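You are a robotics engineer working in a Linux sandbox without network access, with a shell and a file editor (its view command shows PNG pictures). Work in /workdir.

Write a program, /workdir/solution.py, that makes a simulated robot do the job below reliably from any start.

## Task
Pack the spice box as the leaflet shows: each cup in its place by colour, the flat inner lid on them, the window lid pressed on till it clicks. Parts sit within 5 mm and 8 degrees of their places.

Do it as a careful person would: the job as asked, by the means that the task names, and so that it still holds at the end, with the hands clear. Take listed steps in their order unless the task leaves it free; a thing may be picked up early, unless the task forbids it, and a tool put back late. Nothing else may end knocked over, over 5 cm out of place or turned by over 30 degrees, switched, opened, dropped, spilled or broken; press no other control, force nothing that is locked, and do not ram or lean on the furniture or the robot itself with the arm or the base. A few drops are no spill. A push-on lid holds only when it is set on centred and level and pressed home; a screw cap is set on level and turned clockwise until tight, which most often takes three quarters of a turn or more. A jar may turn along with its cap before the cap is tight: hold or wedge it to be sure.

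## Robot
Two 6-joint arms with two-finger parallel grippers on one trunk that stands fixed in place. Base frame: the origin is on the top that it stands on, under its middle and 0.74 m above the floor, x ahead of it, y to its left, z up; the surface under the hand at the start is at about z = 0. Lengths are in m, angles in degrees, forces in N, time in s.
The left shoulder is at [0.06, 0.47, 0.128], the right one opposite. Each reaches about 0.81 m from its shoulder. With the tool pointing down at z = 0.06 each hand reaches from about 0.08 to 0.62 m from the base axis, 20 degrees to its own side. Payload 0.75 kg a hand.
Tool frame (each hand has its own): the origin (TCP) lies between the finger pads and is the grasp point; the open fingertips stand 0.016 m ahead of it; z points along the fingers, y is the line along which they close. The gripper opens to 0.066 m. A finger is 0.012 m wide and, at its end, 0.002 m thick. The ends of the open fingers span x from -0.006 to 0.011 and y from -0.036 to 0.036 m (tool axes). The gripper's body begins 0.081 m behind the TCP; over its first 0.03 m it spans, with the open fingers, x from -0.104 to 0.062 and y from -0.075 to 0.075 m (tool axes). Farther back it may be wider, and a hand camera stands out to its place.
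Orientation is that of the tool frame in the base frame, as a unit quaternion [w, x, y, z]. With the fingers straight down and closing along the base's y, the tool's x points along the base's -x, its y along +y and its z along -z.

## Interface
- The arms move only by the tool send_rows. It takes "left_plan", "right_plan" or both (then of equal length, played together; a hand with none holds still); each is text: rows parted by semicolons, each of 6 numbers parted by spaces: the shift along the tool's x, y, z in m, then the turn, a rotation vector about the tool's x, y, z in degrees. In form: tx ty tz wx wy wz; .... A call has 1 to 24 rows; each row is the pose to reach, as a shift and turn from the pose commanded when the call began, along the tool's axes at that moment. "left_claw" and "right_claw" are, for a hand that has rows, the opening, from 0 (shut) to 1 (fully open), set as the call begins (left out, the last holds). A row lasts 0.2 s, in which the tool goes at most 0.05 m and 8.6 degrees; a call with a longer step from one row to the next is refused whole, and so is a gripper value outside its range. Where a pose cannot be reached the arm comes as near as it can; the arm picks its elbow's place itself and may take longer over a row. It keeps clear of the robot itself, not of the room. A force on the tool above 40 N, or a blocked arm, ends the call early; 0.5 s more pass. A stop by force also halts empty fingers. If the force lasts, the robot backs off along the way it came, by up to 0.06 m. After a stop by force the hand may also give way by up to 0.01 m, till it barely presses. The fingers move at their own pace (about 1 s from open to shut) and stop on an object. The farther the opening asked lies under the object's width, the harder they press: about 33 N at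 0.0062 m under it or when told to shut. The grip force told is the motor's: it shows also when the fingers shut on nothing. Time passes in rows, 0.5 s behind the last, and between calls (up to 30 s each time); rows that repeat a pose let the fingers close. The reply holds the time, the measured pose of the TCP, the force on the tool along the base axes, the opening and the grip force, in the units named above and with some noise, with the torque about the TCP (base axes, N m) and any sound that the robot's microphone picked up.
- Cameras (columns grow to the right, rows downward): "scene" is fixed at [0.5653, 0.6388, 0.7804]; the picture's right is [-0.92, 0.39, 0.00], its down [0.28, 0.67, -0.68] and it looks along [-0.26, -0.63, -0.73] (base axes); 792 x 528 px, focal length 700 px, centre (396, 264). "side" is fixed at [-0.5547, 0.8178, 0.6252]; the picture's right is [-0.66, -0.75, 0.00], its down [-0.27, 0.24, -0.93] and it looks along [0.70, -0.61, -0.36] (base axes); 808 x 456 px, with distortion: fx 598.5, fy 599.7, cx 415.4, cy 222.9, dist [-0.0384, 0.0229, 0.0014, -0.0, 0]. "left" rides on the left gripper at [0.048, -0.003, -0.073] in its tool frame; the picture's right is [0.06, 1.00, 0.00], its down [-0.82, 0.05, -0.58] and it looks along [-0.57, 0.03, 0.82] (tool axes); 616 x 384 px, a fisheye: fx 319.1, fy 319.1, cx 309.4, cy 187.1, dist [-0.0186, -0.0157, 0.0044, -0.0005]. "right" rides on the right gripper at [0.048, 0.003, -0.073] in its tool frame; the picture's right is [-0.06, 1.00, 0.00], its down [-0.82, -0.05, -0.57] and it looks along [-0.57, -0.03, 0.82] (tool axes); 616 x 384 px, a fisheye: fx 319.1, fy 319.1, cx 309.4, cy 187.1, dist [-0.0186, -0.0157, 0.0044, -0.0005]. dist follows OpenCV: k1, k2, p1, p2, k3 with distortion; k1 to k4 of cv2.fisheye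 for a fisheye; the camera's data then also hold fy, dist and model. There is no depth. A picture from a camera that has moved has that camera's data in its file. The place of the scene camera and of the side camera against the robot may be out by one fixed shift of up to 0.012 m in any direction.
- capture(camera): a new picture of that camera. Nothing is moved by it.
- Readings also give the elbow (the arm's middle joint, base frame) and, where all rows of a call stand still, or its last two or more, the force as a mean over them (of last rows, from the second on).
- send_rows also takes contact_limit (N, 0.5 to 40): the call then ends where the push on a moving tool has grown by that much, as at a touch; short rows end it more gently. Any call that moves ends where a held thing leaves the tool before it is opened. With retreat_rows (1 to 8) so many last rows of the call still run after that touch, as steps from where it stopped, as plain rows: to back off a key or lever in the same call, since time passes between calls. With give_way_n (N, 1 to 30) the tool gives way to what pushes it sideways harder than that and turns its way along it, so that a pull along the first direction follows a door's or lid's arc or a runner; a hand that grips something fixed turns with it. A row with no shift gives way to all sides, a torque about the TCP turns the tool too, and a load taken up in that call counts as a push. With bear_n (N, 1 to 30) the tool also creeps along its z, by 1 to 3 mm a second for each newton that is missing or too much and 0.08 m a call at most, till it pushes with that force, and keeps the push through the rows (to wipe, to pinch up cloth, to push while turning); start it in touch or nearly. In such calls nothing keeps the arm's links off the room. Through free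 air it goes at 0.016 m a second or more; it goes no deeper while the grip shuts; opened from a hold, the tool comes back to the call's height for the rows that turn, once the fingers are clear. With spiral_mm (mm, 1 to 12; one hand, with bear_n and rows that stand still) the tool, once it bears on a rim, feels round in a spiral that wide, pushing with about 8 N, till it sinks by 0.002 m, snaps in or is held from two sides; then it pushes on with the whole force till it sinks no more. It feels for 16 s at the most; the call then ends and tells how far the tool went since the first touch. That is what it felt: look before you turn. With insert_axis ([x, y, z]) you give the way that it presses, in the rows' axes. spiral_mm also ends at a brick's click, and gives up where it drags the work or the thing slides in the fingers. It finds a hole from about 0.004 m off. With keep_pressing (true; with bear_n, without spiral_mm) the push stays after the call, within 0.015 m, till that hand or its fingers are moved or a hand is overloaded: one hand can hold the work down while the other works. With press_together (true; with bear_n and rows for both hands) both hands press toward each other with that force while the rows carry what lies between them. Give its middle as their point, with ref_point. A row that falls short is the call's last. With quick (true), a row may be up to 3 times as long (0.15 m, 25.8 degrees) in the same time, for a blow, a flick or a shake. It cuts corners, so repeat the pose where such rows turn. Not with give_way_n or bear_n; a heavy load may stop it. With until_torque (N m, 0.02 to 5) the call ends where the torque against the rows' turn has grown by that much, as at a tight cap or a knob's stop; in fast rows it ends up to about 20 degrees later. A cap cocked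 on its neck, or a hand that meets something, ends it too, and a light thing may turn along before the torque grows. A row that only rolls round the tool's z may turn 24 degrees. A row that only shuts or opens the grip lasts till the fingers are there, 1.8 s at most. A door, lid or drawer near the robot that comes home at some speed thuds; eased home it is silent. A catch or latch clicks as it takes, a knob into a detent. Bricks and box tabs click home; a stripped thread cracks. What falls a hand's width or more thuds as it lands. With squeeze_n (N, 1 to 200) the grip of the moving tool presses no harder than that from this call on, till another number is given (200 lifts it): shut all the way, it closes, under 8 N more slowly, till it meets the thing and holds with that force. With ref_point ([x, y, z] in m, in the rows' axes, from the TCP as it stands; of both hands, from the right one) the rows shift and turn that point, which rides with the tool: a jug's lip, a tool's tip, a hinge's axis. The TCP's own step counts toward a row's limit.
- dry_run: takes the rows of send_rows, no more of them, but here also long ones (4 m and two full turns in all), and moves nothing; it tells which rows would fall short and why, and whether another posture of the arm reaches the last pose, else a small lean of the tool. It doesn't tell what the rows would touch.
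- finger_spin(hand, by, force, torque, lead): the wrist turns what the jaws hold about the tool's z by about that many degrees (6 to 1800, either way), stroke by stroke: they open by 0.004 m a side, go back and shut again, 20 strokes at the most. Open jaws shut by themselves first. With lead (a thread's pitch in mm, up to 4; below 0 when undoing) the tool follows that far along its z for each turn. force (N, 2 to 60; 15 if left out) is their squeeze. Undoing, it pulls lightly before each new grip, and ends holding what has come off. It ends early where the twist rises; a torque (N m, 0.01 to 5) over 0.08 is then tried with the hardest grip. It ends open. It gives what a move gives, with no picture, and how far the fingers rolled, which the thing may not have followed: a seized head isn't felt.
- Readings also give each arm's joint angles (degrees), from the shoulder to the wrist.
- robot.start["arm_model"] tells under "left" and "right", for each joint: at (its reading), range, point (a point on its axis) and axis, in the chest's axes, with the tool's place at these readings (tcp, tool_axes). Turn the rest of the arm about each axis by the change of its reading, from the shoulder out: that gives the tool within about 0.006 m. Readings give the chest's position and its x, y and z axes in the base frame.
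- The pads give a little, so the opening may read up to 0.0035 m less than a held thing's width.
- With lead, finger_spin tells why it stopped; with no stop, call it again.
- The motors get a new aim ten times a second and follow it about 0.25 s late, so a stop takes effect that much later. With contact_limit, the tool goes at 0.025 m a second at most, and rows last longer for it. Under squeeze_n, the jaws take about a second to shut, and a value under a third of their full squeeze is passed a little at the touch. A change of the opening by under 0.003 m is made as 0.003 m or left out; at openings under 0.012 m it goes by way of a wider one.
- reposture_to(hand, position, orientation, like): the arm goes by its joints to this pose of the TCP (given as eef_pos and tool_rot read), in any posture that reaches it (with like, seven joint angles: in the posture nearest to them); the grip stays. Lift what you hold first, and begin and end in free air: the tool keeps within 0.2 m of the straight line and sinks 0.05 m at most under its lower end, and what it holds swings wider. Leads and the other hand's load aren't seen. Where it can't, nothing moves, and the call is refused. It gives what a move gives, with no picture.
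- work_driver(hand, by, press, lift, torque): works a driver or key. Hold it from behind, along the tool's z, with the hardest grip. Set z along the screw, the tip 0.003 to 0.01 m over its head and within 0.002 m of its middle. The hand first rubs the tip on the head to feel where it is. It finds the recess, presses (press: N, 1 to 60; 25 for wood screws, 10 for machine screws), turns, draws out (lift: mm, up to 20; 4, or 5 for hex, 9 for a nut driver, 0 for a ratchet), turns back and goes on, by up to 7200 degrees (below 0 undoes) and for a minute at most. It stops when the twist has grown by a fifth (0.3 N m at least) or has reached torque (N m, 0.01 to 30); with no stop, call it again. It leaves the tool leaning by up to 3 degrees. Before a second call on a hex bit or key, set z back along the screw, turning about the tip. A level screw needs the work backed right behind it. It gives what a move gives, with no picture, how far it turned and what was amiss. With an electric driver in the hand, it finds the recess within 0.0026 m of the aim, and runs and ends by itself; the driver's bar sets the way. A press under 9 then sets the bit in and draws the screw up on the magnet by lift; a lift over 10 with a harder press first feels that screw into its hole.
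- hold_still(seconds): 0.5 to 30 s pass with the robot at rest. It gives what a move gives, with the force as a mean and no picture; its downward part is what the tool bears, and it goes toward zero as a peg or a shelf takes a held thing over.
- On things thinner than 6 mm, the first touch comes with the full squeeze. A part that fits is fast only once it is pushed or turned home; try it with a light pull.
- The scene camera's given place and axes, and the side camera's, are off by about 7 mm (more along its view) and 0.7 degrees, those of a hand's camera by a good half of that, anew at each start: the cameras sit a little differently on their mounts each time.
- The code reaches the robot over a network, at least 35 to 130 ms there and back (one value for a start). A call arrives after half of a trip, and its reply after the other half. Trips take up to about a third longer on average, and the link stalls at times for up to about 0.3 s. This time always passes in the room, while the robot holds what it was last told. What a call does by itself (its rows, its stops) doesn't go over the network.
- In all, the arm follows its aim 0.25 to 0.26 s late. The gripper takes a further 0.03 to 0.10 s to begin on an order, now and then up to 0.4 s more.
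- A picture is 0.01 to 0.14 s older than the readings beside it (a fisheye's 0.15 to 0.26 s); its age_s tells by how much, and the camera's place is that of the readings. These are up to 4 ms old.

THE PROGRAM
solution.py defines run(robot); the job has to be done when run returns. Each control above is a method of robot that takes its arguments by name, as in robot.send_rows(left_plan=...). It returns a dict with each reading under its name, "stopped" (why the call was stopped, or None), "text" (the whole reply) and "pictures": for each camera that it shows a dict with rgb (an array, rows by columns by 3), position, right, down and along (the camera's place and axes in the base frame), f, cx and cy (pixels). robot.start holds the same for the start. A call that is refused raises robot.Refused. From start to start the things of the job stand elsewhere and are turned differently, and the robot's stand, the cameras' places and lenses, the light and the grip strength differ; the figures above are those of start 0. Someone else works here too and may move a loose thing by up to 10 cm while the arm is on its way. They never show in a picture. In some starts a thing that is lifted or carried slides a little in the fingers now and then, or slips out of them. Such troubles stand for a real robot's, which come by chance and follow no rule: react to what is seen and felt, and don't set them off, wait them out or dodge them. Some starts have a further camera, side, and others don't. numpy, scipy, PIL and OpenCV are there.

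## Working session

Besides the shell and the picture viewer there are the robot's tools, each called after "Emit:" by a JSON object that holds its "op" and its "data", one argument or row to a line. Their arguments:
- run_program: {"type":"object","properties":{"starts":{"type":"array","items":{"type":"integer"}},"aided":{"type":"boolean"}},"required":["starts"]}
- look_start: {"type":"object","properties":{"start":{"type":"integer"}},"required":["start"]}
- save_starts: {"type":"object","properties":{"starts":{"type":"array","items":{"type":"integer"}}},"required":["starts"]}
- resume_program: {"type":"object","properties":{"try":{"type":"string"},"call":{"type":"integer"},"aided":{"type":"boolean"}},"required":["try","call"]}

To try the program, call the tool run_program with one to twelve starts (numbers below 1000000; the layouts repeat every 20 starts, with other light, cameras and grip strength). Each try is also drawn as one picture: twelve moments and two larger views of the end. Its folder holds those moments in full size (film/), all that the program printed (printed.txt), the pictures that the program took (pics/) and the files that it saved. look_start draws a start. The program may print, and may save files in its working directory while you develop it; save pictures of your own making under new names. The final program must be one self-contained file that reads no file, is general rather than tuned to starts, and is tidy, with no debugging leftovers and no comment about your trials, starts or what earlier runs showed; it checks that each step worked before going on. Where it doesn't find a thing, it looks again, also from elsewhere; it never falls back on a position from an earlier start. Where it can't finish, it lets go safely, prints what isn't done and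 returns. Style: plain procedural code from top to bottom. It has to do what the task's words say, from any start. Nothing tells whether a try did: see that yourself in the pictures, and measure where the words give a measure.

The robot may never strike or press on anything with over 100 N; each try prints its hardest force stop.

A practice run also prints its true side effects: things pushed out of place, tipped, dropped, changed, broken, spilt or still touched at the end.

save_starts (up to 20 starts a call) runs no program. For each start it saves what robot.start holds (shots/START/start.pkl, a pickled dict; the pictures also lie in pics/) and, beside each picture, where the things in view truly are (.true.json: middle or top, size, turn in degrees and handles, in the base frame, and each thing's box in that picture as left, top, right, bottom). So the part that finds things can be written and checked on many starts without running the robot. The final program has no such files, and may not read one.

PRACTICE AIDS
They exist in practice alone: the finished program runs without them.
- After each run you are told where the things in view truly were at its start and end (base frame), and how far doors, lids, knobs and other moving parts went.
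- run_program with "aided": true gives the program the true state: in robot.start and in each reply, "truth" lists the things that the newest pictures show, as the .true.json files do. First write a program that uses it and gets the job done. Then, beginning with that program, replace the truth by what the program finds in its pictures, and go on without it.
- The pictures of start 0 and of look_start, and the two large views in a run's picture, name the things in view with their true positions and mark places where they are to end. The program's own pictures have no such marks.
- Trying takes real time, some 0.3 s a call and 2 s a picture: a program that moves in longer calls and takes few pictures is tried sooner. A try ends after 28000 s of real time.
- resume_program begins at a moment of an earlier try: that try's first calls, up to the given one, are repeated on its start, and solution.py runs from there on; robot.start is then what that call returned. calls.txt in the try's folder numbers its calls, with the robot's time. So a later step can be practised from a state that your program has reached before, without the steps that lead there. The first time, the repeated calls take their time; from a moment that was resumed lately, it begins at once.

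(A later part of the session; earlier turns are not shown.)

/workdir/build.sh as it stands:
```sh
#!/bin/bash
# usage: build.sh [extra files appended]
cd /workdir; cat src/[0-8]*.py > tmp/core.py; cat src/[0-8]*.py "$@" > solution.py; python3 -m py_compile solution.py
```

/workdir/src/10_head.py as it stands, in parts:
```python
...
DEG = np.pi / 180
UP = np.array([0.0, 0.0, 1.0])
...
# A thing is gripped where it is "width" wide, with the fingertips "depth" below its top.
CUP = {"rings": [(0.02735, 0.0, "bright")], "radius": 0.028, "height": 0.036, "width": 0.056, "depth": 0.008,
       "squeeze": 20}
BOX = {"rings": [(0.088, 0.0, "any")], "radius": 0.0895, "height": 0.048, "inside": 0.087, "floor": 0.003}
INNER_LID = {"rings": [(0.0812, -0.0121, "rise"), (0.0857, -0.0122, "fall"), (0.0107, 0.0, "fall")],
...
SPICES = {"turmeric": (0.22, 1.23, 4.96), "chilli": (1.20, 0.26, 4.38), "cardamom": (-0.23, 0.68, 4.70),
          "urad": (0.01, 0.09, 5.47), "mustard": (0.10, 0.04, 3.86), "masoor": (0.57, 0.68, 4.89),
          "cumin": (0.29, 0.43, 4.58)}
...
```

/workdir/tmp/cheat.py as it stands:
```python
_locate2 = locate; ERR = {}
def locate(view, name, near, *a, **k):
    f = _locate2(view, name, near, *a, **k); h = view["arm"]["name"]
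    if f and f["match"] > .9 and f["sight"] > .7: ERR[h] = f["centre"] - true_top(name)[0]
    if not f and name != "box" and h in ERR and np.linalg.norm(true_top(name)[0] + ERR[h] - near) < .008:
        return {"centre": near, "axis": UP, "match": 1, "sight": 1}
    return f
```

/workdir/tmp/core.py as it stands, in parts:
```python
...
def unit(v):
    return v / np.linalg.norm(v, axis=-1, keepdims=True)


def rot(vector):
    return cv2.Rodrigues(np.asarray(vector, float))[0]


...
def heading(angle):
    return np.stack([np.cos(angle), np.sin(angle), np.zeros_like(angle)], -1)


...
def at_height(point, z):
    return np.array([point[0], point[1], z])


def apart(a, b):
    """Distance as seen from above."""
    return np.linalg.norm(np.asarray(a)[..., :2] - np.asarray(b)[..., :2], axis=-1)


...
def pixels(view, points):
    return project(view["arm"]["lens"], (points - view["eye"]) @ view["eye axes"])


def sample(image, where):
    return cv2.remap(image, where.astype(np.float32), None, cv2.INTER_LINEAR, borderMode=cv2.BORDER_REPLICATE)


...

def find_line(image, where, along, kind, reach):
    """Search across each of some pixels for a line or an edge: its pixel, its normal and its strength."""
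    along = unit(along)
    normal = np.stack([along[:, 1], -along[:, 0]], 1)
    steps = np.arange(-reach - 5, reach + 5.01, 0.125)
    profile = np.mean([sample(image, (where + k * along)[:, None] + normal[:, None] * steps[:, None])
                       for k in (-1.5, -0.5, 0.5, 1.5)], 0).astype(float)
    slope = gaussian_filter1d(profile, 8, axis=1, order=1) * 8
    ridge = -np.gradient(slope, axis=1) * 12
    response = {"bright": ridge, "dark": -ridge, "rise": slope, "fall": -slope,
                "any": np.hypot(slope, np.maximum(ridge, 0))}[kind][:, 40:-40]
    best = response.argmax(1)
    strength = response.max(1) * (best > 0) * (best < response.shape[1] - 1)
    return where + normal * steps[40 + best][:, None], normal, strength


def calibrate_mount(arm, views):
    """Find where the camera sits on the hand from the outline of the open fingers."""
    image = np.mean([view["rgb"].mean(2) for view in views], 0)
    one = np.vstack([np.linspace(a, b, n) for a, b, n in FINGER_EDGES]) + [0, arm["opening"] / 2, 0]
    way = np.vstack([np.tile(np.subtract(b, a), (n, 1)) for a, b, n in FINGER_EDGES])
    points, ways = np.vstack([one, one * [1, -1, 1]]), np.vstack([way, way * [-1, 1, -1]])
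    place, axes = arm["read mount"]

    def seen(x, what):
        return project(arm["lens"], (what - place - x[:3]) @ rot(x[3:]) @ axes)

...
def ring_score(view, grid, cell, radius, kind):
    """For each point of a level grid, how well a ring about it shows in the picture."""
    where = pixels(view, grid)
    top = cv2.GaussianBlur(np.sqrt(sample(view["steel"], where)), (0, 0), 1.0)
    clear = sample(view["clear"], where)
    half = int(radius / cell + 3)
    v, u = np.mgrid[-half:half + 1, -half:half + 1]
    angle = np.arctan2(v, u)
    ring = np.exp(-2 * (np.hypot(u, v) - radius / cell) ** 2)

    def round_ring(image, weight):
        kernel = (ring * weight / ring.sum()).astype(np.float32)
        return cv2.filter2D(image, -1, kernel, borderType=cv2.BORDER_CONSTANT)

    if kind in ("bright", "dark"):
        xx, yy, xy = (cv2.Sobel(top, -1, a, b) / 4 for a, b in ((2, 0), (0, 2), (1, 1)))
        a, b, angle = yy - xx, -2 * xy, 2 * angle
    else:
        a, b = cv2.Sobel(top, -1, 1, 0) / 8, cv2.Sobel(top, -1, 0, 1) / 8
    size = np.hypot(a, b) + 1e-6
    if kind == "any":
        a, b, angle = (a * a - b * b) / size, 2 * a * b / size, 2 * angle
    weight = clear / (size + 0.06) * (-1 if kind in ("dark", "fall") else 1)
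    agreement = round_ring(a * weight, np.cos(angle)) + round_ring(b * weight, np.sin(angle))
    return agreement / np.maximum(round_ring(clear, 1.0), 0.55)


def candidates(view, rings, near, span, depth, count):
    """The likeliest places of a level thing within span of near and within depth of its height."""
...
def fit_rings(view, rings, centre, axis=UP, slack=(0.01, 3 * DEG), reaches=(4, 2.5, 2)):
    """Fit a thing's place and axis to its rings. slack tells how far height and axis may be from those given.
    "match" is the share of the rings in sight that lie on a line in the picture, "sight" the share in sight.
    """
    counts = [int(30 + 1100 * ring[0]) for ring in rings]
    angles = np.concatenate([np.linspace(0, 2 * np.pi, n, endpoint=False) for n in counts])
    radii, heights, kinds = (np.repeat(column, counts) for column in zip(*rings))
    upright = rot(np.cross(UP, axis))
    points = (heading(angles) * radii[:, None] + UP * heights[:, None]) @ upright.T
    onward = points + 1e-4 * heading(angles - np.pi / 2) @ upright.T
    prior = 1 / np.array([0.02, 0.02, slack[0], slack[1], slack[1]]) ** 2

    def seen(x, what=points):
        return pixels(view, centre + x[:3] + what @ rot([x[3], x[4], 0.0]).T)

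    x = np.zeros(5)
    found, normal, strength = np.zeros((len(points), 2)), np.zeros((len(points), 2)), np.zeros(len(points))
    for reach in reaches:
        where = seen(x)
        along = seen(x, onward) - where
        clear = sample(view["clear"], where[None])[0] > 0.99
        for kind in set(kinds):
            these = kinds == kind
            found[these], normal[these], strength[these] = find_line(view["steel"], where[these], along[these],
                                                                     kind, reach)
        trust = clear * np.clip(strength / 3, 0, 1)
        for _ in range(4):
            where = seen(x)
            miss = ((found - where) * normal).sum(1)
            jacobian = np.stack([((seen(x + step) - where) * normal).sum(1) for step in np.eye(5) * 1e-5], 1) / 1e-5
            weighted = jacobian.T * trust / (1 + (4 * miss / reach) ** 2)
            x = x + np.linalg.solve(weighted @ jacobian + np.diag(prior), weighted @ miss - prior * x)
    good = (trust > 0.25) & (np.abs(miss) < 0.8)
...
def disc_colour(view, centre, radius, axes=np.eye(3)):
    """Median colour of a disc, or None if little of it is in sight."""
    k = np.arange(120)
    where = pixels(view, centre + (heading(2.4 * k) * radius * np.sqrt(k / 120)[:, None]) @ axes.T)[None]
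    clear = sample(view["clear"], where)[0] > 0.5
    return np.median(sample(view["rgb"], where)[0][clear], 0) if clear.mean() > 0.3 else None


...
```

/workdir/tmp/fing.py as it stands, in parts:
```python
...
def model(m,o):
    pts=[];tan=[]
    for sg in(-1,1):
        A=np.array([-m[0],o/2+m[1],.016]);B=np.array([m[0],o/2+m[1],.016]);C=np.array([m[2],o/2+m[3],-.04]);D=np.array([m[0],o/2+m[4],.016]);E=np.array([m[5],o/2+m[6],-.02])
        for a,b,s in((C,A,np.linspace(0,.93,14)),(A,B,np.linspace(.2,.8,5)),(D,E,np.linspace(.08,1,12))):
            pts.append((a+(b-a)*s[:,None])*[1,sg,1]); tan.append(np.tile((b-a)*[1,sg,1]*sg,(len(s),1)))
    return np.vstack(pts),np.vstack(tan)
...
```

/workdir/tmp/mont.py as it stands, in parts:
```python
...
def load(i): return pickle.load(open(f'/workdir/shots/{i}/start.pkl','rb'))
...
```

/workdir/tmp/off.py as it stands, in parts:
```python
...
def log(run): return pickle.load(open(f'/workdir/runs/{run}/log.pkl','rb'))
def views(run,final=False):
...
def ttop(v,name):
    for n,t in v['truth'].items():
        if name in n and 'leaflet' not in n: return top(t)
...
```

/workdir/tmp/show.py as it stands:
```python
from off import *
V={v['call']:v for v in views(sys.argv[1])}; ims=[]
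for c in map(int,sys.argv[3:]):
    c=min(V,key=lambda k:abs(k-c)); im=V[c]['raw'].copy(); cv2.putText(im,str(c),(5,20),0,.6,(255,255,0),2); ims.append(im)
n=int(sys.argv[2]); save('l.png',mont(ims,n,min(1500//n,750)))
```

Emit:
{"op": "run_program", "data": {
  "starts": [0],
  "aided": true
}}

```text
start 0: the program ran to its end; ended at 1171 s after 660 calls; force stops 1, the hardest at 41 N; side effects: none; picture: runs/009_start0/film.png
truly, at the start (base frame, m): spice box middle [0.348, -0.064, 0.024], turned -91.0 degrees; turmeric cup middle [0.27, 0.101, 0.022], turned 89.0 degrees; chilli powder cup middle [0.35, 0.242, 0.022], turned 89.0 degrees; cardamom cup middle [0.423, 0.098, 0.022], turned 89.0 degrees; urad dal cup middle [0.272, 0.196, 0.022], turned 89.0 degrees; mustard seed cup middle [0.427, 0.288, 0.022], turned 89.0 degrees; masoor dal cup middle [0.348, 0.146, 0.022], turned 89.0 degrees; cumin cup middle [0.27, 0.309, 0.022], turned -167.0 degrees; flat inner lid middle [0.498, -0.465, 0.016], turned 94.0 degrees; window lid middle [0.364, -0.314, 0.033], turned 94.0 degrees; spice cup tray middle [0.347, 0.194, 0.006], turned -91.0 degrees; lid board middle [0.427, -0.386, 0.004], turned -86.0 degrees; spice box leaflet middle [0.615, 0.075, 0.133], turned -92.0 degrees; blue napkin middle [0.342, 0.469, 0.014], its own corners [[0.364, 0.5, 0.001], [0.417, 0.448, 0.002], [0.39, 0.417, 0.009], [0.25, 0.551, 0.001]], 33% lying open
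truly, at the end (base frame, m): spice box middle [0.307, -0.055, 0.024], turned -83.0 degrees; turmeric cup middle [0.306, -0.056, 0.021], turned 8.0 degrees; chilli powder cup middle [0.366, -0.046, 0.021], turned 71.0 degrees; cardamom cup middle [0.345, -0.1, 0.021], turned -8.0 degrees; urad dal cup middle [0.289, -0.11, 0.021], turned 120.0 degrees; mustard seed cup middle [0.249, -0.055, 0.021], turned 113.0 degrees; masoor dal cup middle [0.275, -0.005, 0.021], turned 22.0 degrees; cumin cup middle [0.331, -0.001, 0.021], turned -118.0 degrees; flat inner lid middle [0.307, -0.054, 0.047], turned -119.0 degrees; window lid middle [0.307, -0.055, 0.062], turned 101.0 degrees; spice cup tray middle [0.347, 0.195, 0.006], turned -91.0 degrees; blue napkin middle [0.342, 0.469, 0.014], its own corners [[0.364, 0.5, 0.001], [0.417, 0.448, 0.002], [0.39, 0.417, 0.009], [0.25, 0.551, 0.001]], 33% lying open; lid board middle [0.427, -0.386, 0.004], turned -86.0 degrees
   MISS r masoor [ 0.286  -0.004   0.0273] (array([ 0.274, -0.005,  0.039]), 0)
[648 1128s]   MISS r mustard [ 0.261  -0.0551  0.027 ] (array([ 0.249, -0.056,  0.039]), 0)
[648 1128s]   MISS r turmeric [ 0.3104 -0.0532  0.0251] (array([ 0.306, -0.055,  0.039]), 0)
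[649 1142s] down [ 0.3067 -0.0556  0.0679] [ 0.3023 -0.0621  0.0384] [-3.2, -4.8, 36.2] (array([ 0.308, -0.052,  0.086]), 0) (array([ 0.308, -0.052,  0.048]), 0)
[650 1142s]   see r window lid [ 0.3074 -0.0557  0.0851] d [-0.2 -0.   1.3] m0.79 s0.45 tilt [-0.2  0.1] err [-0.6 -3.7 -0.9] 0
[650 1142s]   see r box [ 0.3209 -0.0509  0.0374] d [0.8 1.2 0.4] m0.96 s0.44 tilt [-0.  0.] err [ 12.9   1.1 -10.6] 0
[650 1142s]   MISS r chilli [ 0.379  -0.0409  0.0287] (array([ 0.366, -0.042,  0.039]), 0)
[650 1142s]   MISS r cardamom [ 0.3595 -0.0957  0.0289] (array([ 0.347, -0.096,  0.039]), 0)
[650 1142s]   MISS r cumin [0.343  0.0038 0.0285] (array([0.331, 0.003, 0.039]), 0)
[650 1142s]   MISS r urad [ 0.3036 -0.1074  0.0285] (array([ 0.291, -0.108,  0.039]), 0)
[650 1142s]   MISS r masoor [ 0.2869 -0.0029  0.0278] (array([ 0.275, -0.004,  0.039]), 0)
[650 1142s]   MISS r mustard [ 0.2618 -0.0539  0.0274] (array([ 0.25 , -0.054,  0.039]), 0)
[650 1142s]   MISS r turmeric [ 0.3112 -0.052   0.0256] (array([ 0.307, -0.054,  0.039]), 0)
[651 1156s] down [ 0.3073 -0.0544  0.0667] [ 0.3023 -0.0621  0.0344] [-1.1, -3.0, 39.6] (array([ 0.309, -0.051,  0.086]), 0) (array([ 0.309, -0.051,  0.048]), 0)
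[652 1157s] send_rows stopped in row 1 (right hand): the force on the tool passed its limit at 41 N (the readings are from after the stop); the commanded pose is now the measured one ['stops so far: 1, the hardest at 41 N', 'stopped in row 1 (right hand): the force on the tool passed its limit at 41 N (the readings are from after the stop); the commanded pose is now the measured one']
[653 1158s] reposture_to None ['stops so far: 1, the hardest at 41 N']
[654 1160s] send_rows None ['stops so far: 1, the hardest at 41 N']
[655 1161s] send_rows None ['stops so far: 1, the hardest at 41 N']
[656 1162s] reposture_to None ['stops so far: 1, the hardest at 41 N']
[657 1164s] send_rows None ['stops so far: 1, the hardest at 41 N']
[658 1167s] send_rows None ['stops so far: 1, the hardest at 41 N']
[659 1167s]   see r window lid [ 0.3062 -0.0586  0.0857] d [-1.2 -2.9  0.6] m0.91 s0.93 tilt [-0.4  0.2] err [-0.8 -3.6 -0.3] 0
[660 1171s] send_rows None ['stops so far: 1, the hardest at 41 N']
[660 1171s] cpu 386 pictures 203
```

```bash
cd /workdir
grep -E "=====|PACKED|down|send_rows" runs/009_start0/printed.txt | sed -E "s/array//g; s/[][(),']/ /g; s/  */ /g; s/\. / /g" | awk '/PACKED/{n=NF; s=$1" PACKED"; for(i=n-10;i<=n;i++) s=s" "$i; print s; next}{print}' | cut -c1-150
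```

```text
 23 48s ===== chilli
55 PACKED chilli -291.8 117.6 -2.6 -292 115 -12 0.348 -0.064 0.048 0
88 PACKED chilli -1.1 -0.3 -0.1 -1 0 -9 0.349 -0.064 0.048 0
 88 140s ===== cardamom
146 PACKED cardamom 1.1 0.2 0.3 1 2 -9 0.35 -0.065 0.048 0
 146 223s ===== cumin
198 PACKED cumin 0.6 -0.4 0.9 -0 0 -9 0.351 -0.064 0.048 0
 198 296s ===== urad
250 PACKED urad -0.5 0.7 -0.4 -1 1 -9 0.351 -0.064 0.048 0
 250 365s ===== masoor
302 PACKED masoor -1.2 -1.3 -0.5 -2 -1 -9 0.351 -0.064 0.048 0
 302 437s ===== mustard
361 PACKED mustard 10.2 0.9 -0.8 11 0 -9 0.341 -0.064 0.048 0
408 PACKED mustard 9.6 -1.7 -1 11 -2 -9 0.326 -0.063 0.048 0
461 PACKED mustard 8.7 -2.9 -1.1 9 -3 -9 0.31 -0.06 0.048 0
503 PACKED mustard -0.8 -1 -0.8 -0 -1 -9 0.302 -0.06 0.048 0
 503 692s ===== turmeric
555 PACKED turmeric 0 0 0.2 -2 -2 -9 0.304 -0.059 0.048 0
 583 839s down 0.3065 -0.0647 0.0654 0.3093 -0.0627 0.0783 5.6 8.7 0.3 0.307 -0.061 0.076 1 0.304 -0.059 0.048 0 
 585 846s down 0.3072 -0.0642 0.0645 0.3093 -0.0627 0.0743 4.2 7.8 1.3 0.308 -0.06 0.076 1 0.304 -0.059 0.048 0 
 587 854s down 0.308 -0.0648 0.0617 0.3093 -0.0627 0.0703 -0.5 -0.3 0.1 0.309 -0.061 0.073 1 0.304 -0.059 0.048 0 
 589 861s down 0.3082 -0.0652 0.059 0.3093 -0.0627 0.0663 2.6 4.4 1.8 0.309 -0.061 0.071 1 0.304 -0.059 0.048 0 
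 591 868s down 0.3079 -0.0652 0.0562 0.3093 -0.0627 0.0623 2.3 3.4 1.9 0.309 -0.061 0.068 1 0.304 -0.059 0.048 0 
 593 875s down 0.3075 -0.065 0.0545 0.3093 -0.0627 0.0583 2.2 4.1 5.5 0.309 -0.061 0.068 2 0.304 -0.059 0.048 0 
 625 978s down 0.3018 -0.0636 0.0814 0.3023 -0.0621 0.0864 0.6 1.4 3.0 0.304 -0.059 0.098 0 0.304 -0.059 0.048 0 
 627 992s down 0.3015 -0.0638 0.0773 0.3023 -0.0621 0.0824 1.3 2.5 3.2 0.304 -0.059 0.093 0 0.304 -0.059 0.048 0 
 629 1006s down 0.3013 -0.0638 0.0735 0.3023 -0.0621 0.0784 0.5 2.7 2.1 0.304 -0.059 0.09 0 0.304 -0.059 0.048 0 
 631 1018s down 0.3014 -0.0637 0.0717 0.3023 -0.0621 0.0744 2.1 4.1 8.9 0.304 -0.059 0.088 0 0.304 -0.059 0.048 0 
 633 1032s down 0.3016 -0.0631 0.0714 0.3023 -0.0621 0.0704 2.8 4.1 14.0 0.304 -0.059 0.087 0 0.304 -0.059 0.048 0 
 635 1046s down 0.302 -0.0627 0.0711 0.3023 -0.0621 0.0664 0.2 1.6 17.4 0.305 -0.058 0.087 0 0.304 -0.059 0.048 0 
 637 1060s send_rows None heard: snap 
 637 1060s down 0.3023 -0.0623 0.0703 0.3023 -0.0621 0.0624 -1.0 -1.0 20.0 0.305 -0.058 0.086 0 0.305 -0.058 0.048 0 
 639 1074s down 0.3028 -0.0616 0.07 0.3023 -0.0621 0.0584 -2.1 -2.7 23.9 0.305 -0.057 0.086 0 0.305 -0.057 0.048 0 
 641 1088s down 0.3033 -0.0605 0.07 0.3023 -0.0621 0.0544 -0.7 -0.9 26.6 0.306 -0.056 0.086 0 0.306 -0.056 0.048 0 
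 643 1100s down 0.3041 -0.0595 0.0696 0.3023 -0.0621 0.0504 -1.5 -2.6 31.6 0.306 -0.055 0.086 0 0.306 -0.055 0.048 0 
 645 1114s down 0.3048 -0.0585 0.0694 0.3023 -0.0621 0.0464 -3.1 -3.8 34.9 0.307 -0.054 0.086 0 0.307 -0.054 0.048 0 
 647 1128s down 0.3055 -0.0567 0.0693 0.3023 -0.0621 0.0424 -4.3 -5.9 34.3 0.308 -0.053 0.086 0 0.308 -0.053 0.048 0 
 649 1142s down 0.3067 -0.0556 0.0679 0.3023 -0.0621 0.0384 -3.2 -4.8 36.2 0.308 -0.052 0.086 0 0.308 -0.052 0.048 0 
 651 1156s down 0.3073 -0.0544 0.0667 0.3023 -0.0621 0.0344 -1.1 -3.0 39.6 0.309 -0.051 0.086 0 0.309 -0.051 0.048 0 
 652 1157s send_rows stopped in row 1 right hand : the force on the tool passed its limit at 41 N the readings are from after the stop ; the commanded
 654 1160s send_rows None stops so far: 1 the hardest at 41 N 
 655 1161s send_rows None stops so far: 1 the hardest at 41 N 
 657 1164s send_rows None stops so far: 1 the hardest at 41 N 
 658 1167s send_rows None stops so far: 1 the hardest at 41 N 
 660 1171s send_rows None stops so far: 1 the hardest at 41 N 
```

View /workdir/runs/009_start0/film.png

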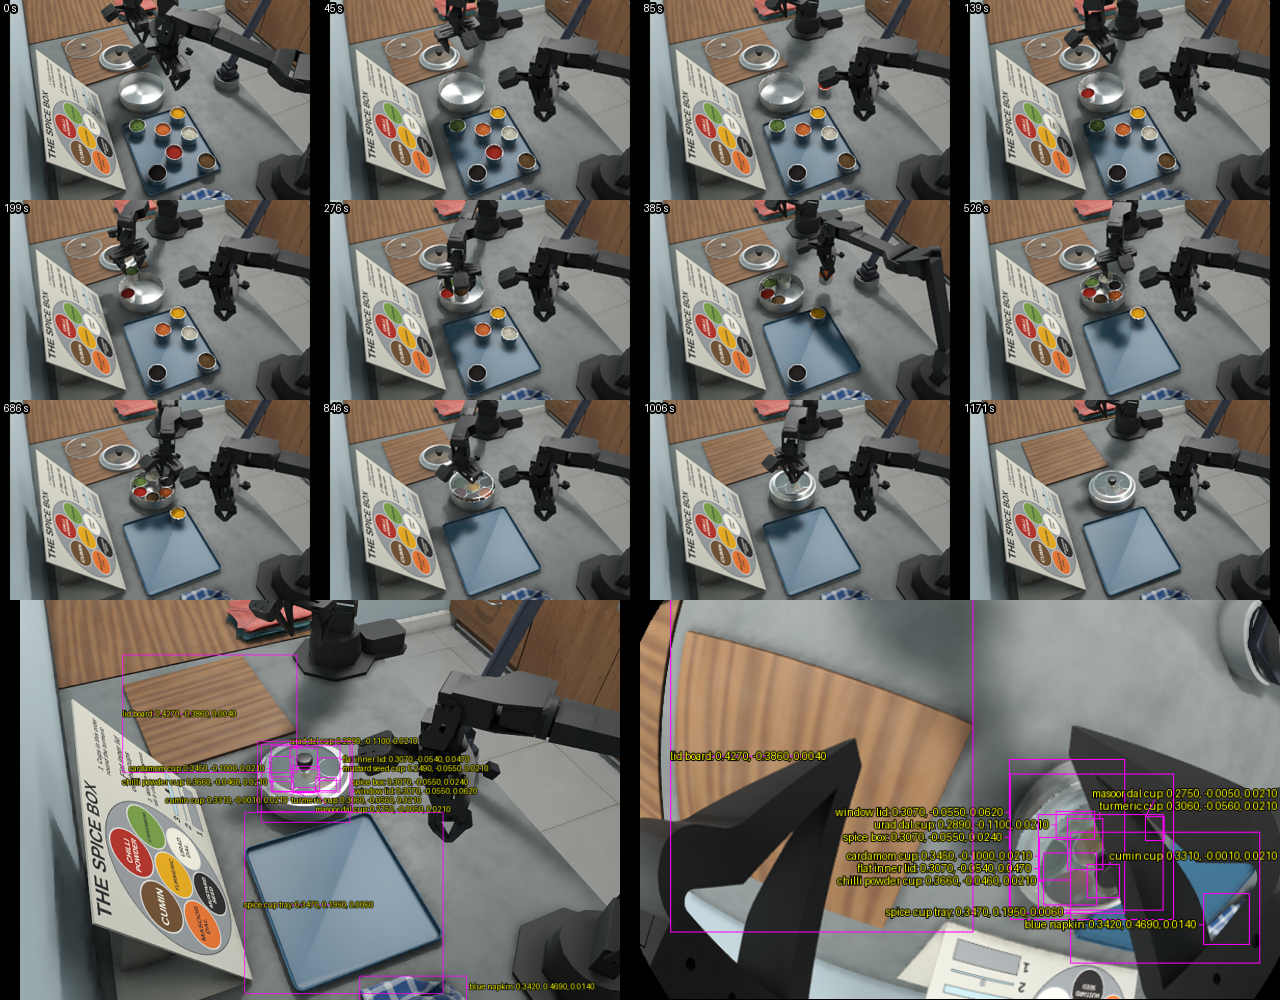

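```bash
cd /workdir; cat > tmp/pr.sh <<'E'
#!/bin/bash
# pr.sh RUN from to [grep]
awk -v a=$2 -v b=$3 '{c=substr($1,2)+0; if(c>=a&&c<=b)print}' /workdir/runs/$1/printed.txt | grep -E "${4:-.}" | sed -E "s/array//g; s/[][(),']/ /g; s/  */ /g; s/\. / /g; s/ [0-9]+s / /; s/ see / /; s/([ -])0\./\1./g" | cut -c1-${5:-140}
E
chmod +x tmp/pr.sh; tmp/pr.sh 009_start0 44 53; tmp/pr.sh 009_start0 335 361 "r mustard|r box"; tmp/pr.sh 009_start0 572 600 "r inner|r box"; cd tmp; python3 show.py 009_start0 2 347 361 370 577
```

```text
 47 r chilli .1805 -.0264 .0358 d .5 -1.4 -.2 m1.00 s1.00 tilt .1 .3 err -.5 -3.4 -.2 0
 49 MISS r chilli .1805 -.0264 .0358 .115 .051 .036 0 
 53 r chilli .1148 .0485 .0361 d -65.8 74.9 .3 m1.00 s0.85 tilt -.1 -.8 err -.2 -2.5 .1 0
 335 r mustard .1803 -.0252 .045 d .5 -1.2 .3 m1.00 s0.78 tilt .1 .5 err -.7 -2.2 -0 0
 338 r mustard .2913 -.0682 .0984 d 0 .2 -.3 m0.96 s0.80 tilt -0 -.4 err -.7 -4.2 -.6 1
 338 r box .3505 -.0685 .0483 d 1.1 0 .1 m1.00 s0.36 tilt -0 -0 err -.5 -4.5 .3 0
 340 r mustard .2922 -.0692 .0891 d -0 -0 -0 m0.94 s0.80 tilt -.2 .1 err -.8 -4.2 .1 0
 340 r box .3502 -.0682 .0481 d -.3 .3 -.1 m0.98 s0.38 tilt -0 -0 err -.8 -4.2 .1 0
 342 r mustard .2924 -.0695 .0801 d 0 0 0 m0.96 s0.80 tilt -.1 .2 err -.6 -3.5 .1 0
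 342 r box .3504 -.0684 .0483 d .2 -.2 .2 m0.96 s0.40 tilt -0 -0 err -.6 -4.4 .3 0
 344 r mustard .2923 -.0692 .0592 d -.1 -.1 .2 m0.94 s0.80 tilt -.1 .5 err -.7 -4.2 .2 0
 344 r box .3506 -.0684 .0484 d .2 .1 .1 m0.93 s0.33 tilt 0 -0 err -.4 -4.4 .4 0
 359 r mustard .2926 -.0678 .041 d .5 .5 2 m1.00 s1.00 tilt -.8 -.1 err -1.4 -3.8 2 0
 361 r box .3403 -.069 .0483 d -10.3 -.7 -.1 m0.99 s0.74 tilt -0 0 err -.7 -5 .3 0
 361 r mustard .292 -.0681 .0382 d 9.7 .4 -2.7 m0.95 s1.00 tilt -1.8 -.7 err -2 -4.1 -.8 0
 573 r inner lid .3035 -.0627 .0926 d .5 -.4 -.1 m0.81 s0.39 tilt .2 -.1 err -.5 -3.7 -.4 0
 573 r box .3035 -.0629 .0484 d -.2 .2 .2 m1.00 s0.41 tilt 0 0 err -.5 -3.9 .4 0
 579 r inner lid .3027 -.0629 .0761 d -.2 -.2 0 m0.83 s0.39 tilt -.2 -0 err -1.3 -3.9 -.9 0
 579 r box .3054 -.0651 .053 d 1.9 -2.2 4.6 m0.76 s0.37 tilt -0 0 err 1.4 -6.1 5 0
 582 r inner lid .3052 -.0653 .0733 d .1 .2 0 m0.79 s0.39 tilt -.2 -.1 err -.8 -4.3 -.7 0
 582 r box .3055 -.0632 .0555 d .1 1.9 2.4 m0.77 s0.35 tilt 0 0 err 1.5 -4.2 7.5 0
 584 r inner lid .3064 -.0651 .0744 d -.1 -.1 0 m0.79 s0.39 tilt -.5 -.4 err -.6 -4.1 -1.6 1
 584 r box .3091 -.0641 .0548 d 3.7 -.9 -.6 m0.91 s0.37 tilt -0 -0 err 5.1 -5.1 6.8 0
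 586 r inner lid .307 -.0646 .0735 d 0 .1 0 m0.82 s0.39 tilt -.7 -.6 err -1 -4.6 -2.5 1
 586 r box .3102 -.0631 .0539 d 1.1 .9 -.9 m0.96 s0.37 tilt -0 -0 err 6.2 -4.1 5.9 0
 588 r inner lid .3078 -.0652 .0707 d .1 0 0 m0.84 s0.39 tilt -.9 -.6 err -1.2 -4.2 -2.3 1
 588 r box .3114 -.0638 .0513 d 1.2 -.6 -2.7 m0.96 s0.37 tilt -0 -0 err 7.4 -4.8 3.3 0
 590 r inner lid .308 -.0657 .068 d -.1 -.2 -0 m0.80 s0.39 tilt -1 -.8 err -1 -4.7 -3 1
 590 r box .3097 -.0626 .0503 d -1.7 1.1 -.9 m0.84 s0.36 tilt 0 0 err 5.7 -3.6 2.3 0
 592 r inner lid .3077 -.0659 .0652 d .1 -.1 -0 m0.82 s0.39 tilt -1.1 -.9 err -1.3 -4.9 -2.8 1
 592 r box .3095 -.0627 .0475 d -.3 -0 -2.8 m0.93 s0.35 tilt 0 0 err 5.5 -3.7 -.5 0
 600 r inner lid .3024 -.0628 .0555 d -5.3 3 -9.7 m0.83 s0.85 tilt .2 .2 err -1.6 -4.8 -.5 0
```

View /workdir/tmp/l.png

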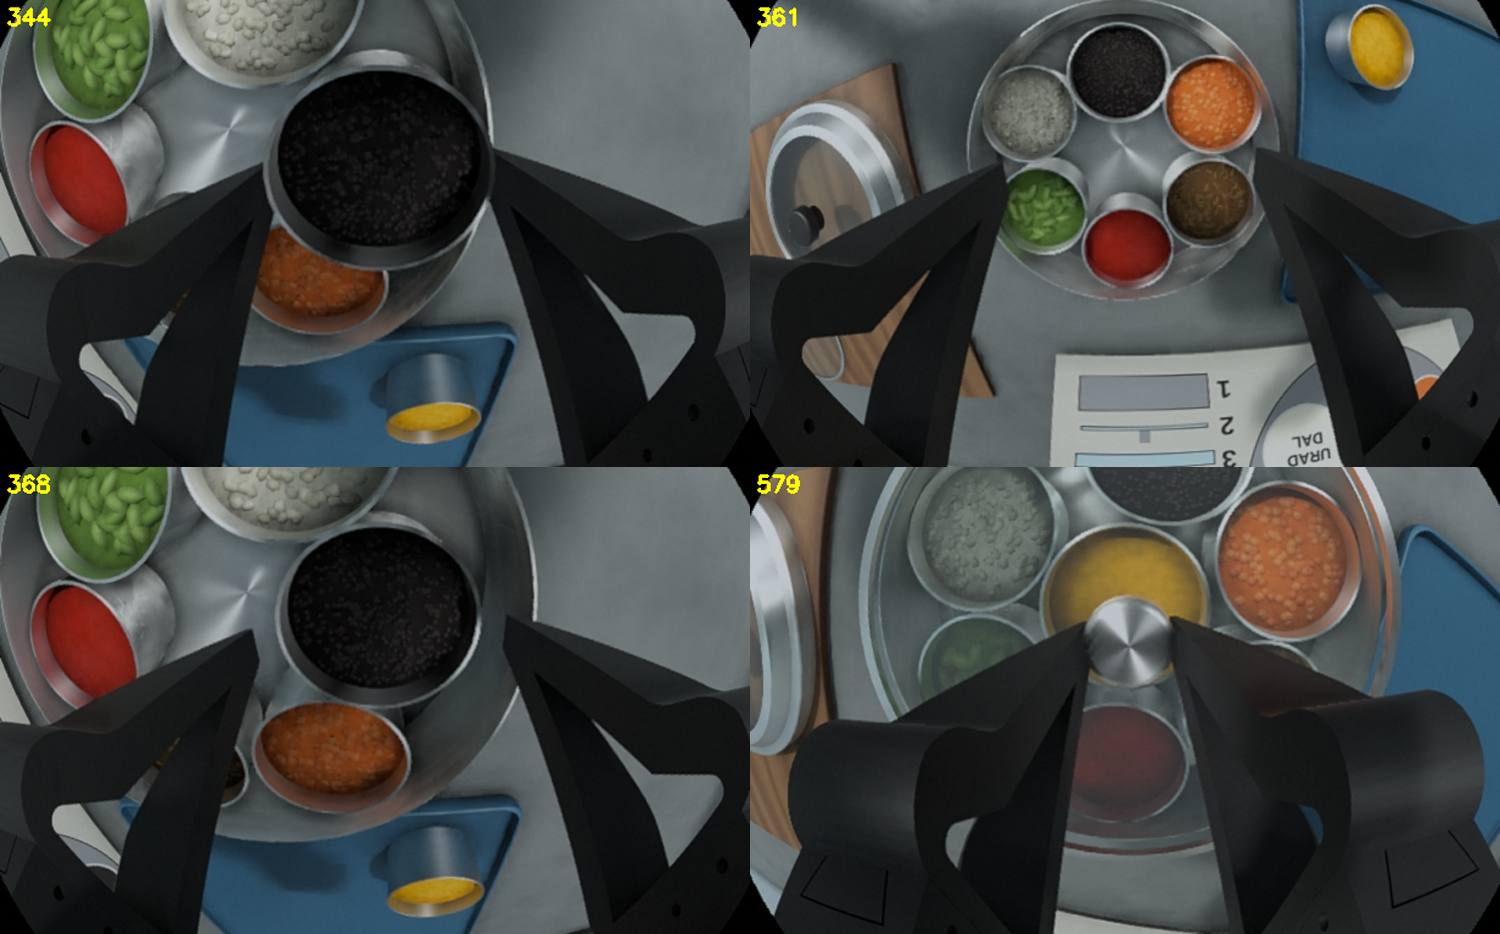

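```bash
cd /workdir
cd tmp; cat > a.py <<'E'
from off import *
V=views('009_start0')[8:]; D=[]; P={n:[] for n in SPICES}; rs=np.arange(.0255,.0295,.0001)
for v in V:
    if v['call']>556: break
    for n in SPICES:
        t=ttop(v,n); off=np.array([-.001,-.004,0]) if v['arm']['name']=='right' or t[0]<.2 else np.array([.002,-.0045,.0008])
        d=np.linalg.norm(t-v['eye'])
        if d>.3: continue
        w=pixels(v,t+off+heading(np.arange(30)*.21)*.0275)
        if (sample(v['clear'],w[None])>.99).mean()<.6: continue
        held=v['arm']['held']
        if held and held['name']!=n: continue
        D.append((v['call'],n,t+off,d))
        if d<.105:
            f=fit_rings(v,CUP['rings'],t+off)
            if f['match']>.93:
                a=np.arange(0,6.28,.05); W=pixels(v,f['centre']+(heading(a)[:,None]*rs[:,None])@rot(np.cross(UP,f['axis'])).T)
                I=sample(v['raw'].astype(np.float32),W)[sample(v['clear'],W).min(1)>.99]; P[n].append(np.linalg.norm(np.gradient(I,axis=1),axis=2).mean(0))
pickle.dump(D,open('D.pkl','wb')); print(len(D))
for n in P:
    if P[n]:
        p=np.mean(P[n],0); print(n,len(P[n]),rs[(p==maximum_filter(p,7))&(p>p.max()*.4)].round(4))
print([(c,round(d,2)) for c,n,t,d in D if n=='urad' and d<.15])
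E
python3 a.py; python3 show.py 009_start0 3 227 236 241
```

```text
331
turmeric 10 [0.0269 0.0282]
chilli 8 [0.0269 0.0283]
cardamom 10 [0.0269 0.0282]
urad 3 [0.0268 0.028 ]
mustard 22 [0.0269 0.0283]
masoor 9 [0.0269 0.0282]
cumin 7 [0.0269 0.0283]
[(201, np.float64(0.14)), (203, np.float64(0.12)), (205, np.float64(0.1)), (207, np.float64(0.09)), (210, np.float64(0.09)), (213, np.float64(0.09)), (222, np.float64(0.15)), (224, np.float64(0.12)), (226, np.float64(0.1)), (228, np.float64(0.09)), (231, np.float64(0.09)), (234, np.float64(0.09)), (236, np.float64(0.09)), (238, np.float64(0.09)), (240, np.float64(0.09)), (412, np.float64(0.12)), (414, np.float64(0.1)), (422, np.float64(0.09)), (463, np.float64(0.15)), (465, np.float64(0.12)), (467, np.float64(0.1)), (475, np.float64(0.09))]
```

View /workdir/tmp/l.png

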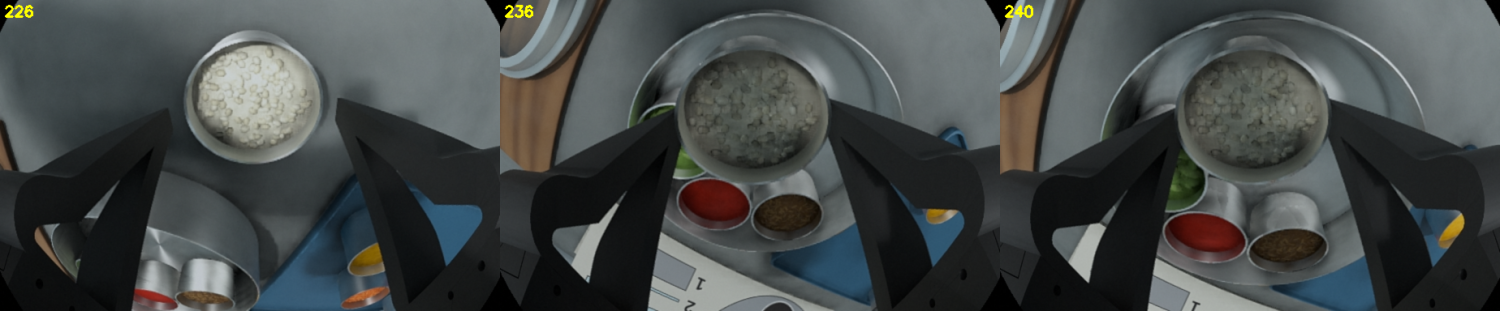

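```bash
cd /workdir; python3 - <<'E'
s=open('src/30_eye.py').read()
a=s.index('def find_line'); b=s.index('def calibrate_mount')
s=s[:a]+'''def find_line(image, where, along, kind, reach, width=0.0):
    """Search across each of some pixels for an edge, or for a rim's two edges: its pixel, normal and strength."""
    along = unit(along)
    normal = np.stack([along[:, 1], -along[:, 0]], 1)
    steps = np.arange(-reach - 7, reach + 7.01, 0.2)
    profile = np.mean([sample(image, (where + k * along)[:, None] + normal[:, None] * steps[:, None])
                       for k in (-2.25, -0.75, 0.75, 2.25)], 0)
    slope = gaussian_filter1d(profile, 3.5, axis=1, order=1) * 5
    inner = np.arange(35, len(steps) - 35)
    if kind == "rim":
        edge = np.linalg.norm(slope, axis=2) ** 0.5
        half = np.rint(np.clip(np.hypot(width / 2, 0.8), 1.1, 3.5) * 5).astype(int)[:, None]
        response = (np.take_along_axis(edge, inner - half, 1) + np.take_along_axis(edge, inner + half, 1)) ** 2 / 4
    else:
        response = slope[:, inner] * (1 if kind == "rise" else -1)
    peaks = response * (response == maximum_filter(response, (1, 5)))
    best = 1 + (peaks * np.exp(-0.7 * (steps[inner] / reach) ** 2))[:, 1:-1].argmax(1)
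    return where + normal * steps[inner[best]][:, None], normal, peaks[np.arange(len(best)), best]


'''+s[b:]
s=s.replace('''            found[these], normal[these], strength[these] = find_line(view["steel"], where[these], along[these],
                                                                     kind, reach)''','''            found[these], normal[these], strength[these] = find_line(
                view["rgb" if kind == "rim" else "steel"], where[these], along[these], kind, reach, width[these])''')
s=s.replace('''        along = seen(x, onward) - where
''','''        along, across = unit(seen(x, onward) - where), seen(x, outward) - where
        width = np.abs(along[:, 0] * across[:, 1] - along[:, 1] * across[:, 0])
''')
s=s.replace('''    prior = 1 / np.array([0.02''','''    outward = points + RIM_WIDTH * heading(angles) @ upright.T
    prior = 1 / np.array([0.02''')
a=s.index('    if kind in ("bright", "dark"):'); b=s.index('    return agreement /')
s=s[:a]+'''    def agreement(a, b, angle):
        weight = clear / (np.hypot(a, b) + 0.06)
        return round_ring(a * weight, np.cos(angle)) + round_ring(b * weight, np.sin(angle))

    x, y = cv2.Sobel(top, -1, 1, 0) / 8, cv2.Sobel(top, -1, 0, 1) / 8
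    if kind == "rim":
        xx, yy, xy = (cv2.Sobel(top, -1, a, b) / 4 for a, b in ((2, 0), (0, 2), (1, 1)))
        size, bright = np.hypot(x, y) + 1e-6, 2 * (xx + yy < 0).astype(np.float32)
        score = agreement((x * x - y * y) / size + bright * (yy - xx), 2 * x * y / size - bright * 2 * xy, 2 * angle)
    else:
        score = agreement(x, y, angle) * (1 if kind == "rise" else -1)
'''+s[b:].replace('    return agreement /','    return score /')
open('src/30_eye.py','w').write(s)
s=open('src/10_head.py').read()
s=s.replace('(0.02735, 0.0, "bright")','(0.02745, 0.0, "rim")').replace('(0.088, 0.0, "any")','(0.088, 0.0, "rim")')
s+='RIM_WIDTH = 0.0012\n'
open('src/10_head.py','w').write(s)
E
cp tmp/core.py tmp/core_old.py; ./build.sh tmp/dbg.py; cd tmp; cat > ev.py <<'E'
from off import *
import core_old,time
V={v['call']:v for v in views('009_start0')}; D=pickle.load(open('D.pkl','rb')); rng=np.random.default_rng(0)
for M in (core_old,core)[int(sys.argv[1]):]:
    R=[];C={n:[] for n in SPICES};t0=time.time()
    for c,n,t,d in D:
        v=V[c]; cs=M.candidates(v,M.CUP['rings'],t+rng.normal(0,.002,3),.015,.006,2); fs=[M.fit_rings(v,M.CUP['rings'],p,slack=(.01,5*DEG)) for p in cs]
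        if not fs: R.append([d,0,99,99,99,0,0,0]); continue
        k=int(np.argmax([f['match'] for f in fs])); f=fs[k]; R.append([d,f['match'],*((f['centre']-t)*1e3),np.hypot(*f['axis'][:2])/DEG,fs[0]['match'],n=='urad'])
        col=disc_colour(v,t-UP*.004,.015)
        if col is not None: r,g,b=np.log(col+10); C[n].append([r-g,g-b,(r+g+b)/3])
    R=np.array(R); print(M.__name__,time.time()-t0)
    for lo,hi in((0,.11),(.11,.18),(.18,.3)):
        r=R[(R[:,0]>lo)&(R[:,0]<=hi)]; print(' ',len(r),'match',np.percentile(r[:,1],[0,2,10,50]).round(2),'first',np.percentile(r[:,6],[0,2,10]).round(2),'err',np.median(r[:,2:5],0).round(1),np.percentile(np.linalg.norm(r[:,2:5],axis=1),[50,90,98,100]).round(1),'tilt',np.percentile(r[:,5],[50,90,100]).round(1))
    B=[]
    for c,v in V.items():
        if 23<c<556 and v['arm']['name']=='right' and not v['arm']['held']:
            t=ttop(v,'box')+[-.001,-.0044,0]; fs=[M.fit_rings(v,M.BOX['rings'],p,slack=(.01,.2*DEG)) for p in M.candidates(v,M.BOX['rings'],t,.015,.004,2)]
            if fs:
                f=max(fs,key=lambda f:f['match'])
                if f['sight']>.35: B.append([f['match'],*((f['centre']-t)*1e3)])
    B=np.array(B); print('  box',len(B),np.percentile(B[:,0],[0,5,50]).round(2),np.median(B[:,1:],0).round(1),np.percentile(np.linalg.norm(B[:,1:],axis=1),[50,90,100]).round(1))
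    F=[]
    for c in list(V)[8:170:9]:
        v=V[c]; T=np.array([ttop(v,n) for n in SPICES])
        for p in M.candidates(v,M.CUP['rings'],at_height(v['hand'],.039),.12,.004,10):
            if apart(T,p).min()>.015:
                f=M.fit_rings(v,M.CUP['rings'],p,slack=(.01,5*DEG))
                if f['sight']>.45 and apart(T,f['centre']).min()>.012: F.append(f['match'])
    print('  false',len(F),np.percentile(F,[50,90,98,100]).round(2))
for n in C: print(n,np.percentile(C[n],[0,50,100],axis=0).T.round(2).tolist())
E
time python3 ev.py 0
```

```text
core_old 22.40784788131714
  102 match [0.61 0.7  0.86 0.98] first [0.61 0.7  0.86] err [0.5 0.4 0.2] [1.2 2.  2.8 3.2] tilt [0.5 1.2 3.8]
  70 match [0.77 0.85 0.88 0.98] first [0.77 0.85 0.88] err [ 0.6 -0.1  0.5] [1.3 1.9 2.3 2.7] tilt [0.4 0.9 2.2]
  159 match [0.52 0.63 0.83 0.97] first [0.52 0.63 0.83] err [ 0.6 -0.3  0.2] [ 1.8  4.9 11.9 14.8] tilt [1.  2.6 6.5]
  box 48 [0.75 0.89 0.97] [ 0.3 -0.1  0.4] [1.2 2.3 3.7]
  false 82 [0.3  0.4  0.46 0.51]
core 24.505125284194946
  102 match [0.75 0.81 0.93 1.  ] first [0.75 0.81 0.93] err [0.4 0.2 0.2] [1.2 1.9 2.7 3.2] tilt [0.4 1.  2.8]
  70 match [0.73 0.81 0.89 0.98] first [0.69 0.81 0.89] err [ 0.8 -0.   0.1] [1.2 2.  4.  5.6] tilt [0.4 1.  2.7]
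  159 match [0.47 0.67 0.82 0.93] first [0.47 0.61 0.8 ] err [ 1.4 -0.4 -0.6] [ 3.1  7.7 15.1 18.8] tilt [ 1.   3.2 11.2]
  box 47 [0.62 0.83 0.91] [ 0.1 -0.1  0.5] [1.2 3.3 9.3]
  false 84 [0.5  0.63 0.71 0.71]
turmeric [[0.19, 0.23, 0.3], [1.11, 1.34, 1.88], [3.96, 4.63, 4.93]]
chilli [[0.89, 1.17, 1.2], [0.11, 0.24, 0.27], [3.48, 4.1, 4.51]]
cardamom [[-0.29, -0.26, -0.25], [0.59, 0.65, 0.69], [3.96, 4.47, 4.87]]
urad [[-0.06, -0.03, 0.0], [0.03, 0.08, 0.11], [4.46, 4.91, 5.47]]
mustard [[-0.01, 0.04, 0.08], [-0.02, 0.0, 0.04], [3.21, 3.5, 4.13]]
masoor [[0.47, 0.58, 0.62], [0.37, 0.64, 0.69], [4.09, 4.6, 4.94]]
cumin [[0.19, 0.24, 0.29], [0.35, 0.38, 0.43], [3.7, 4.17, 4.55]]
real	1m35.343s
user	1m32.633s
sys	0m2.322s
```

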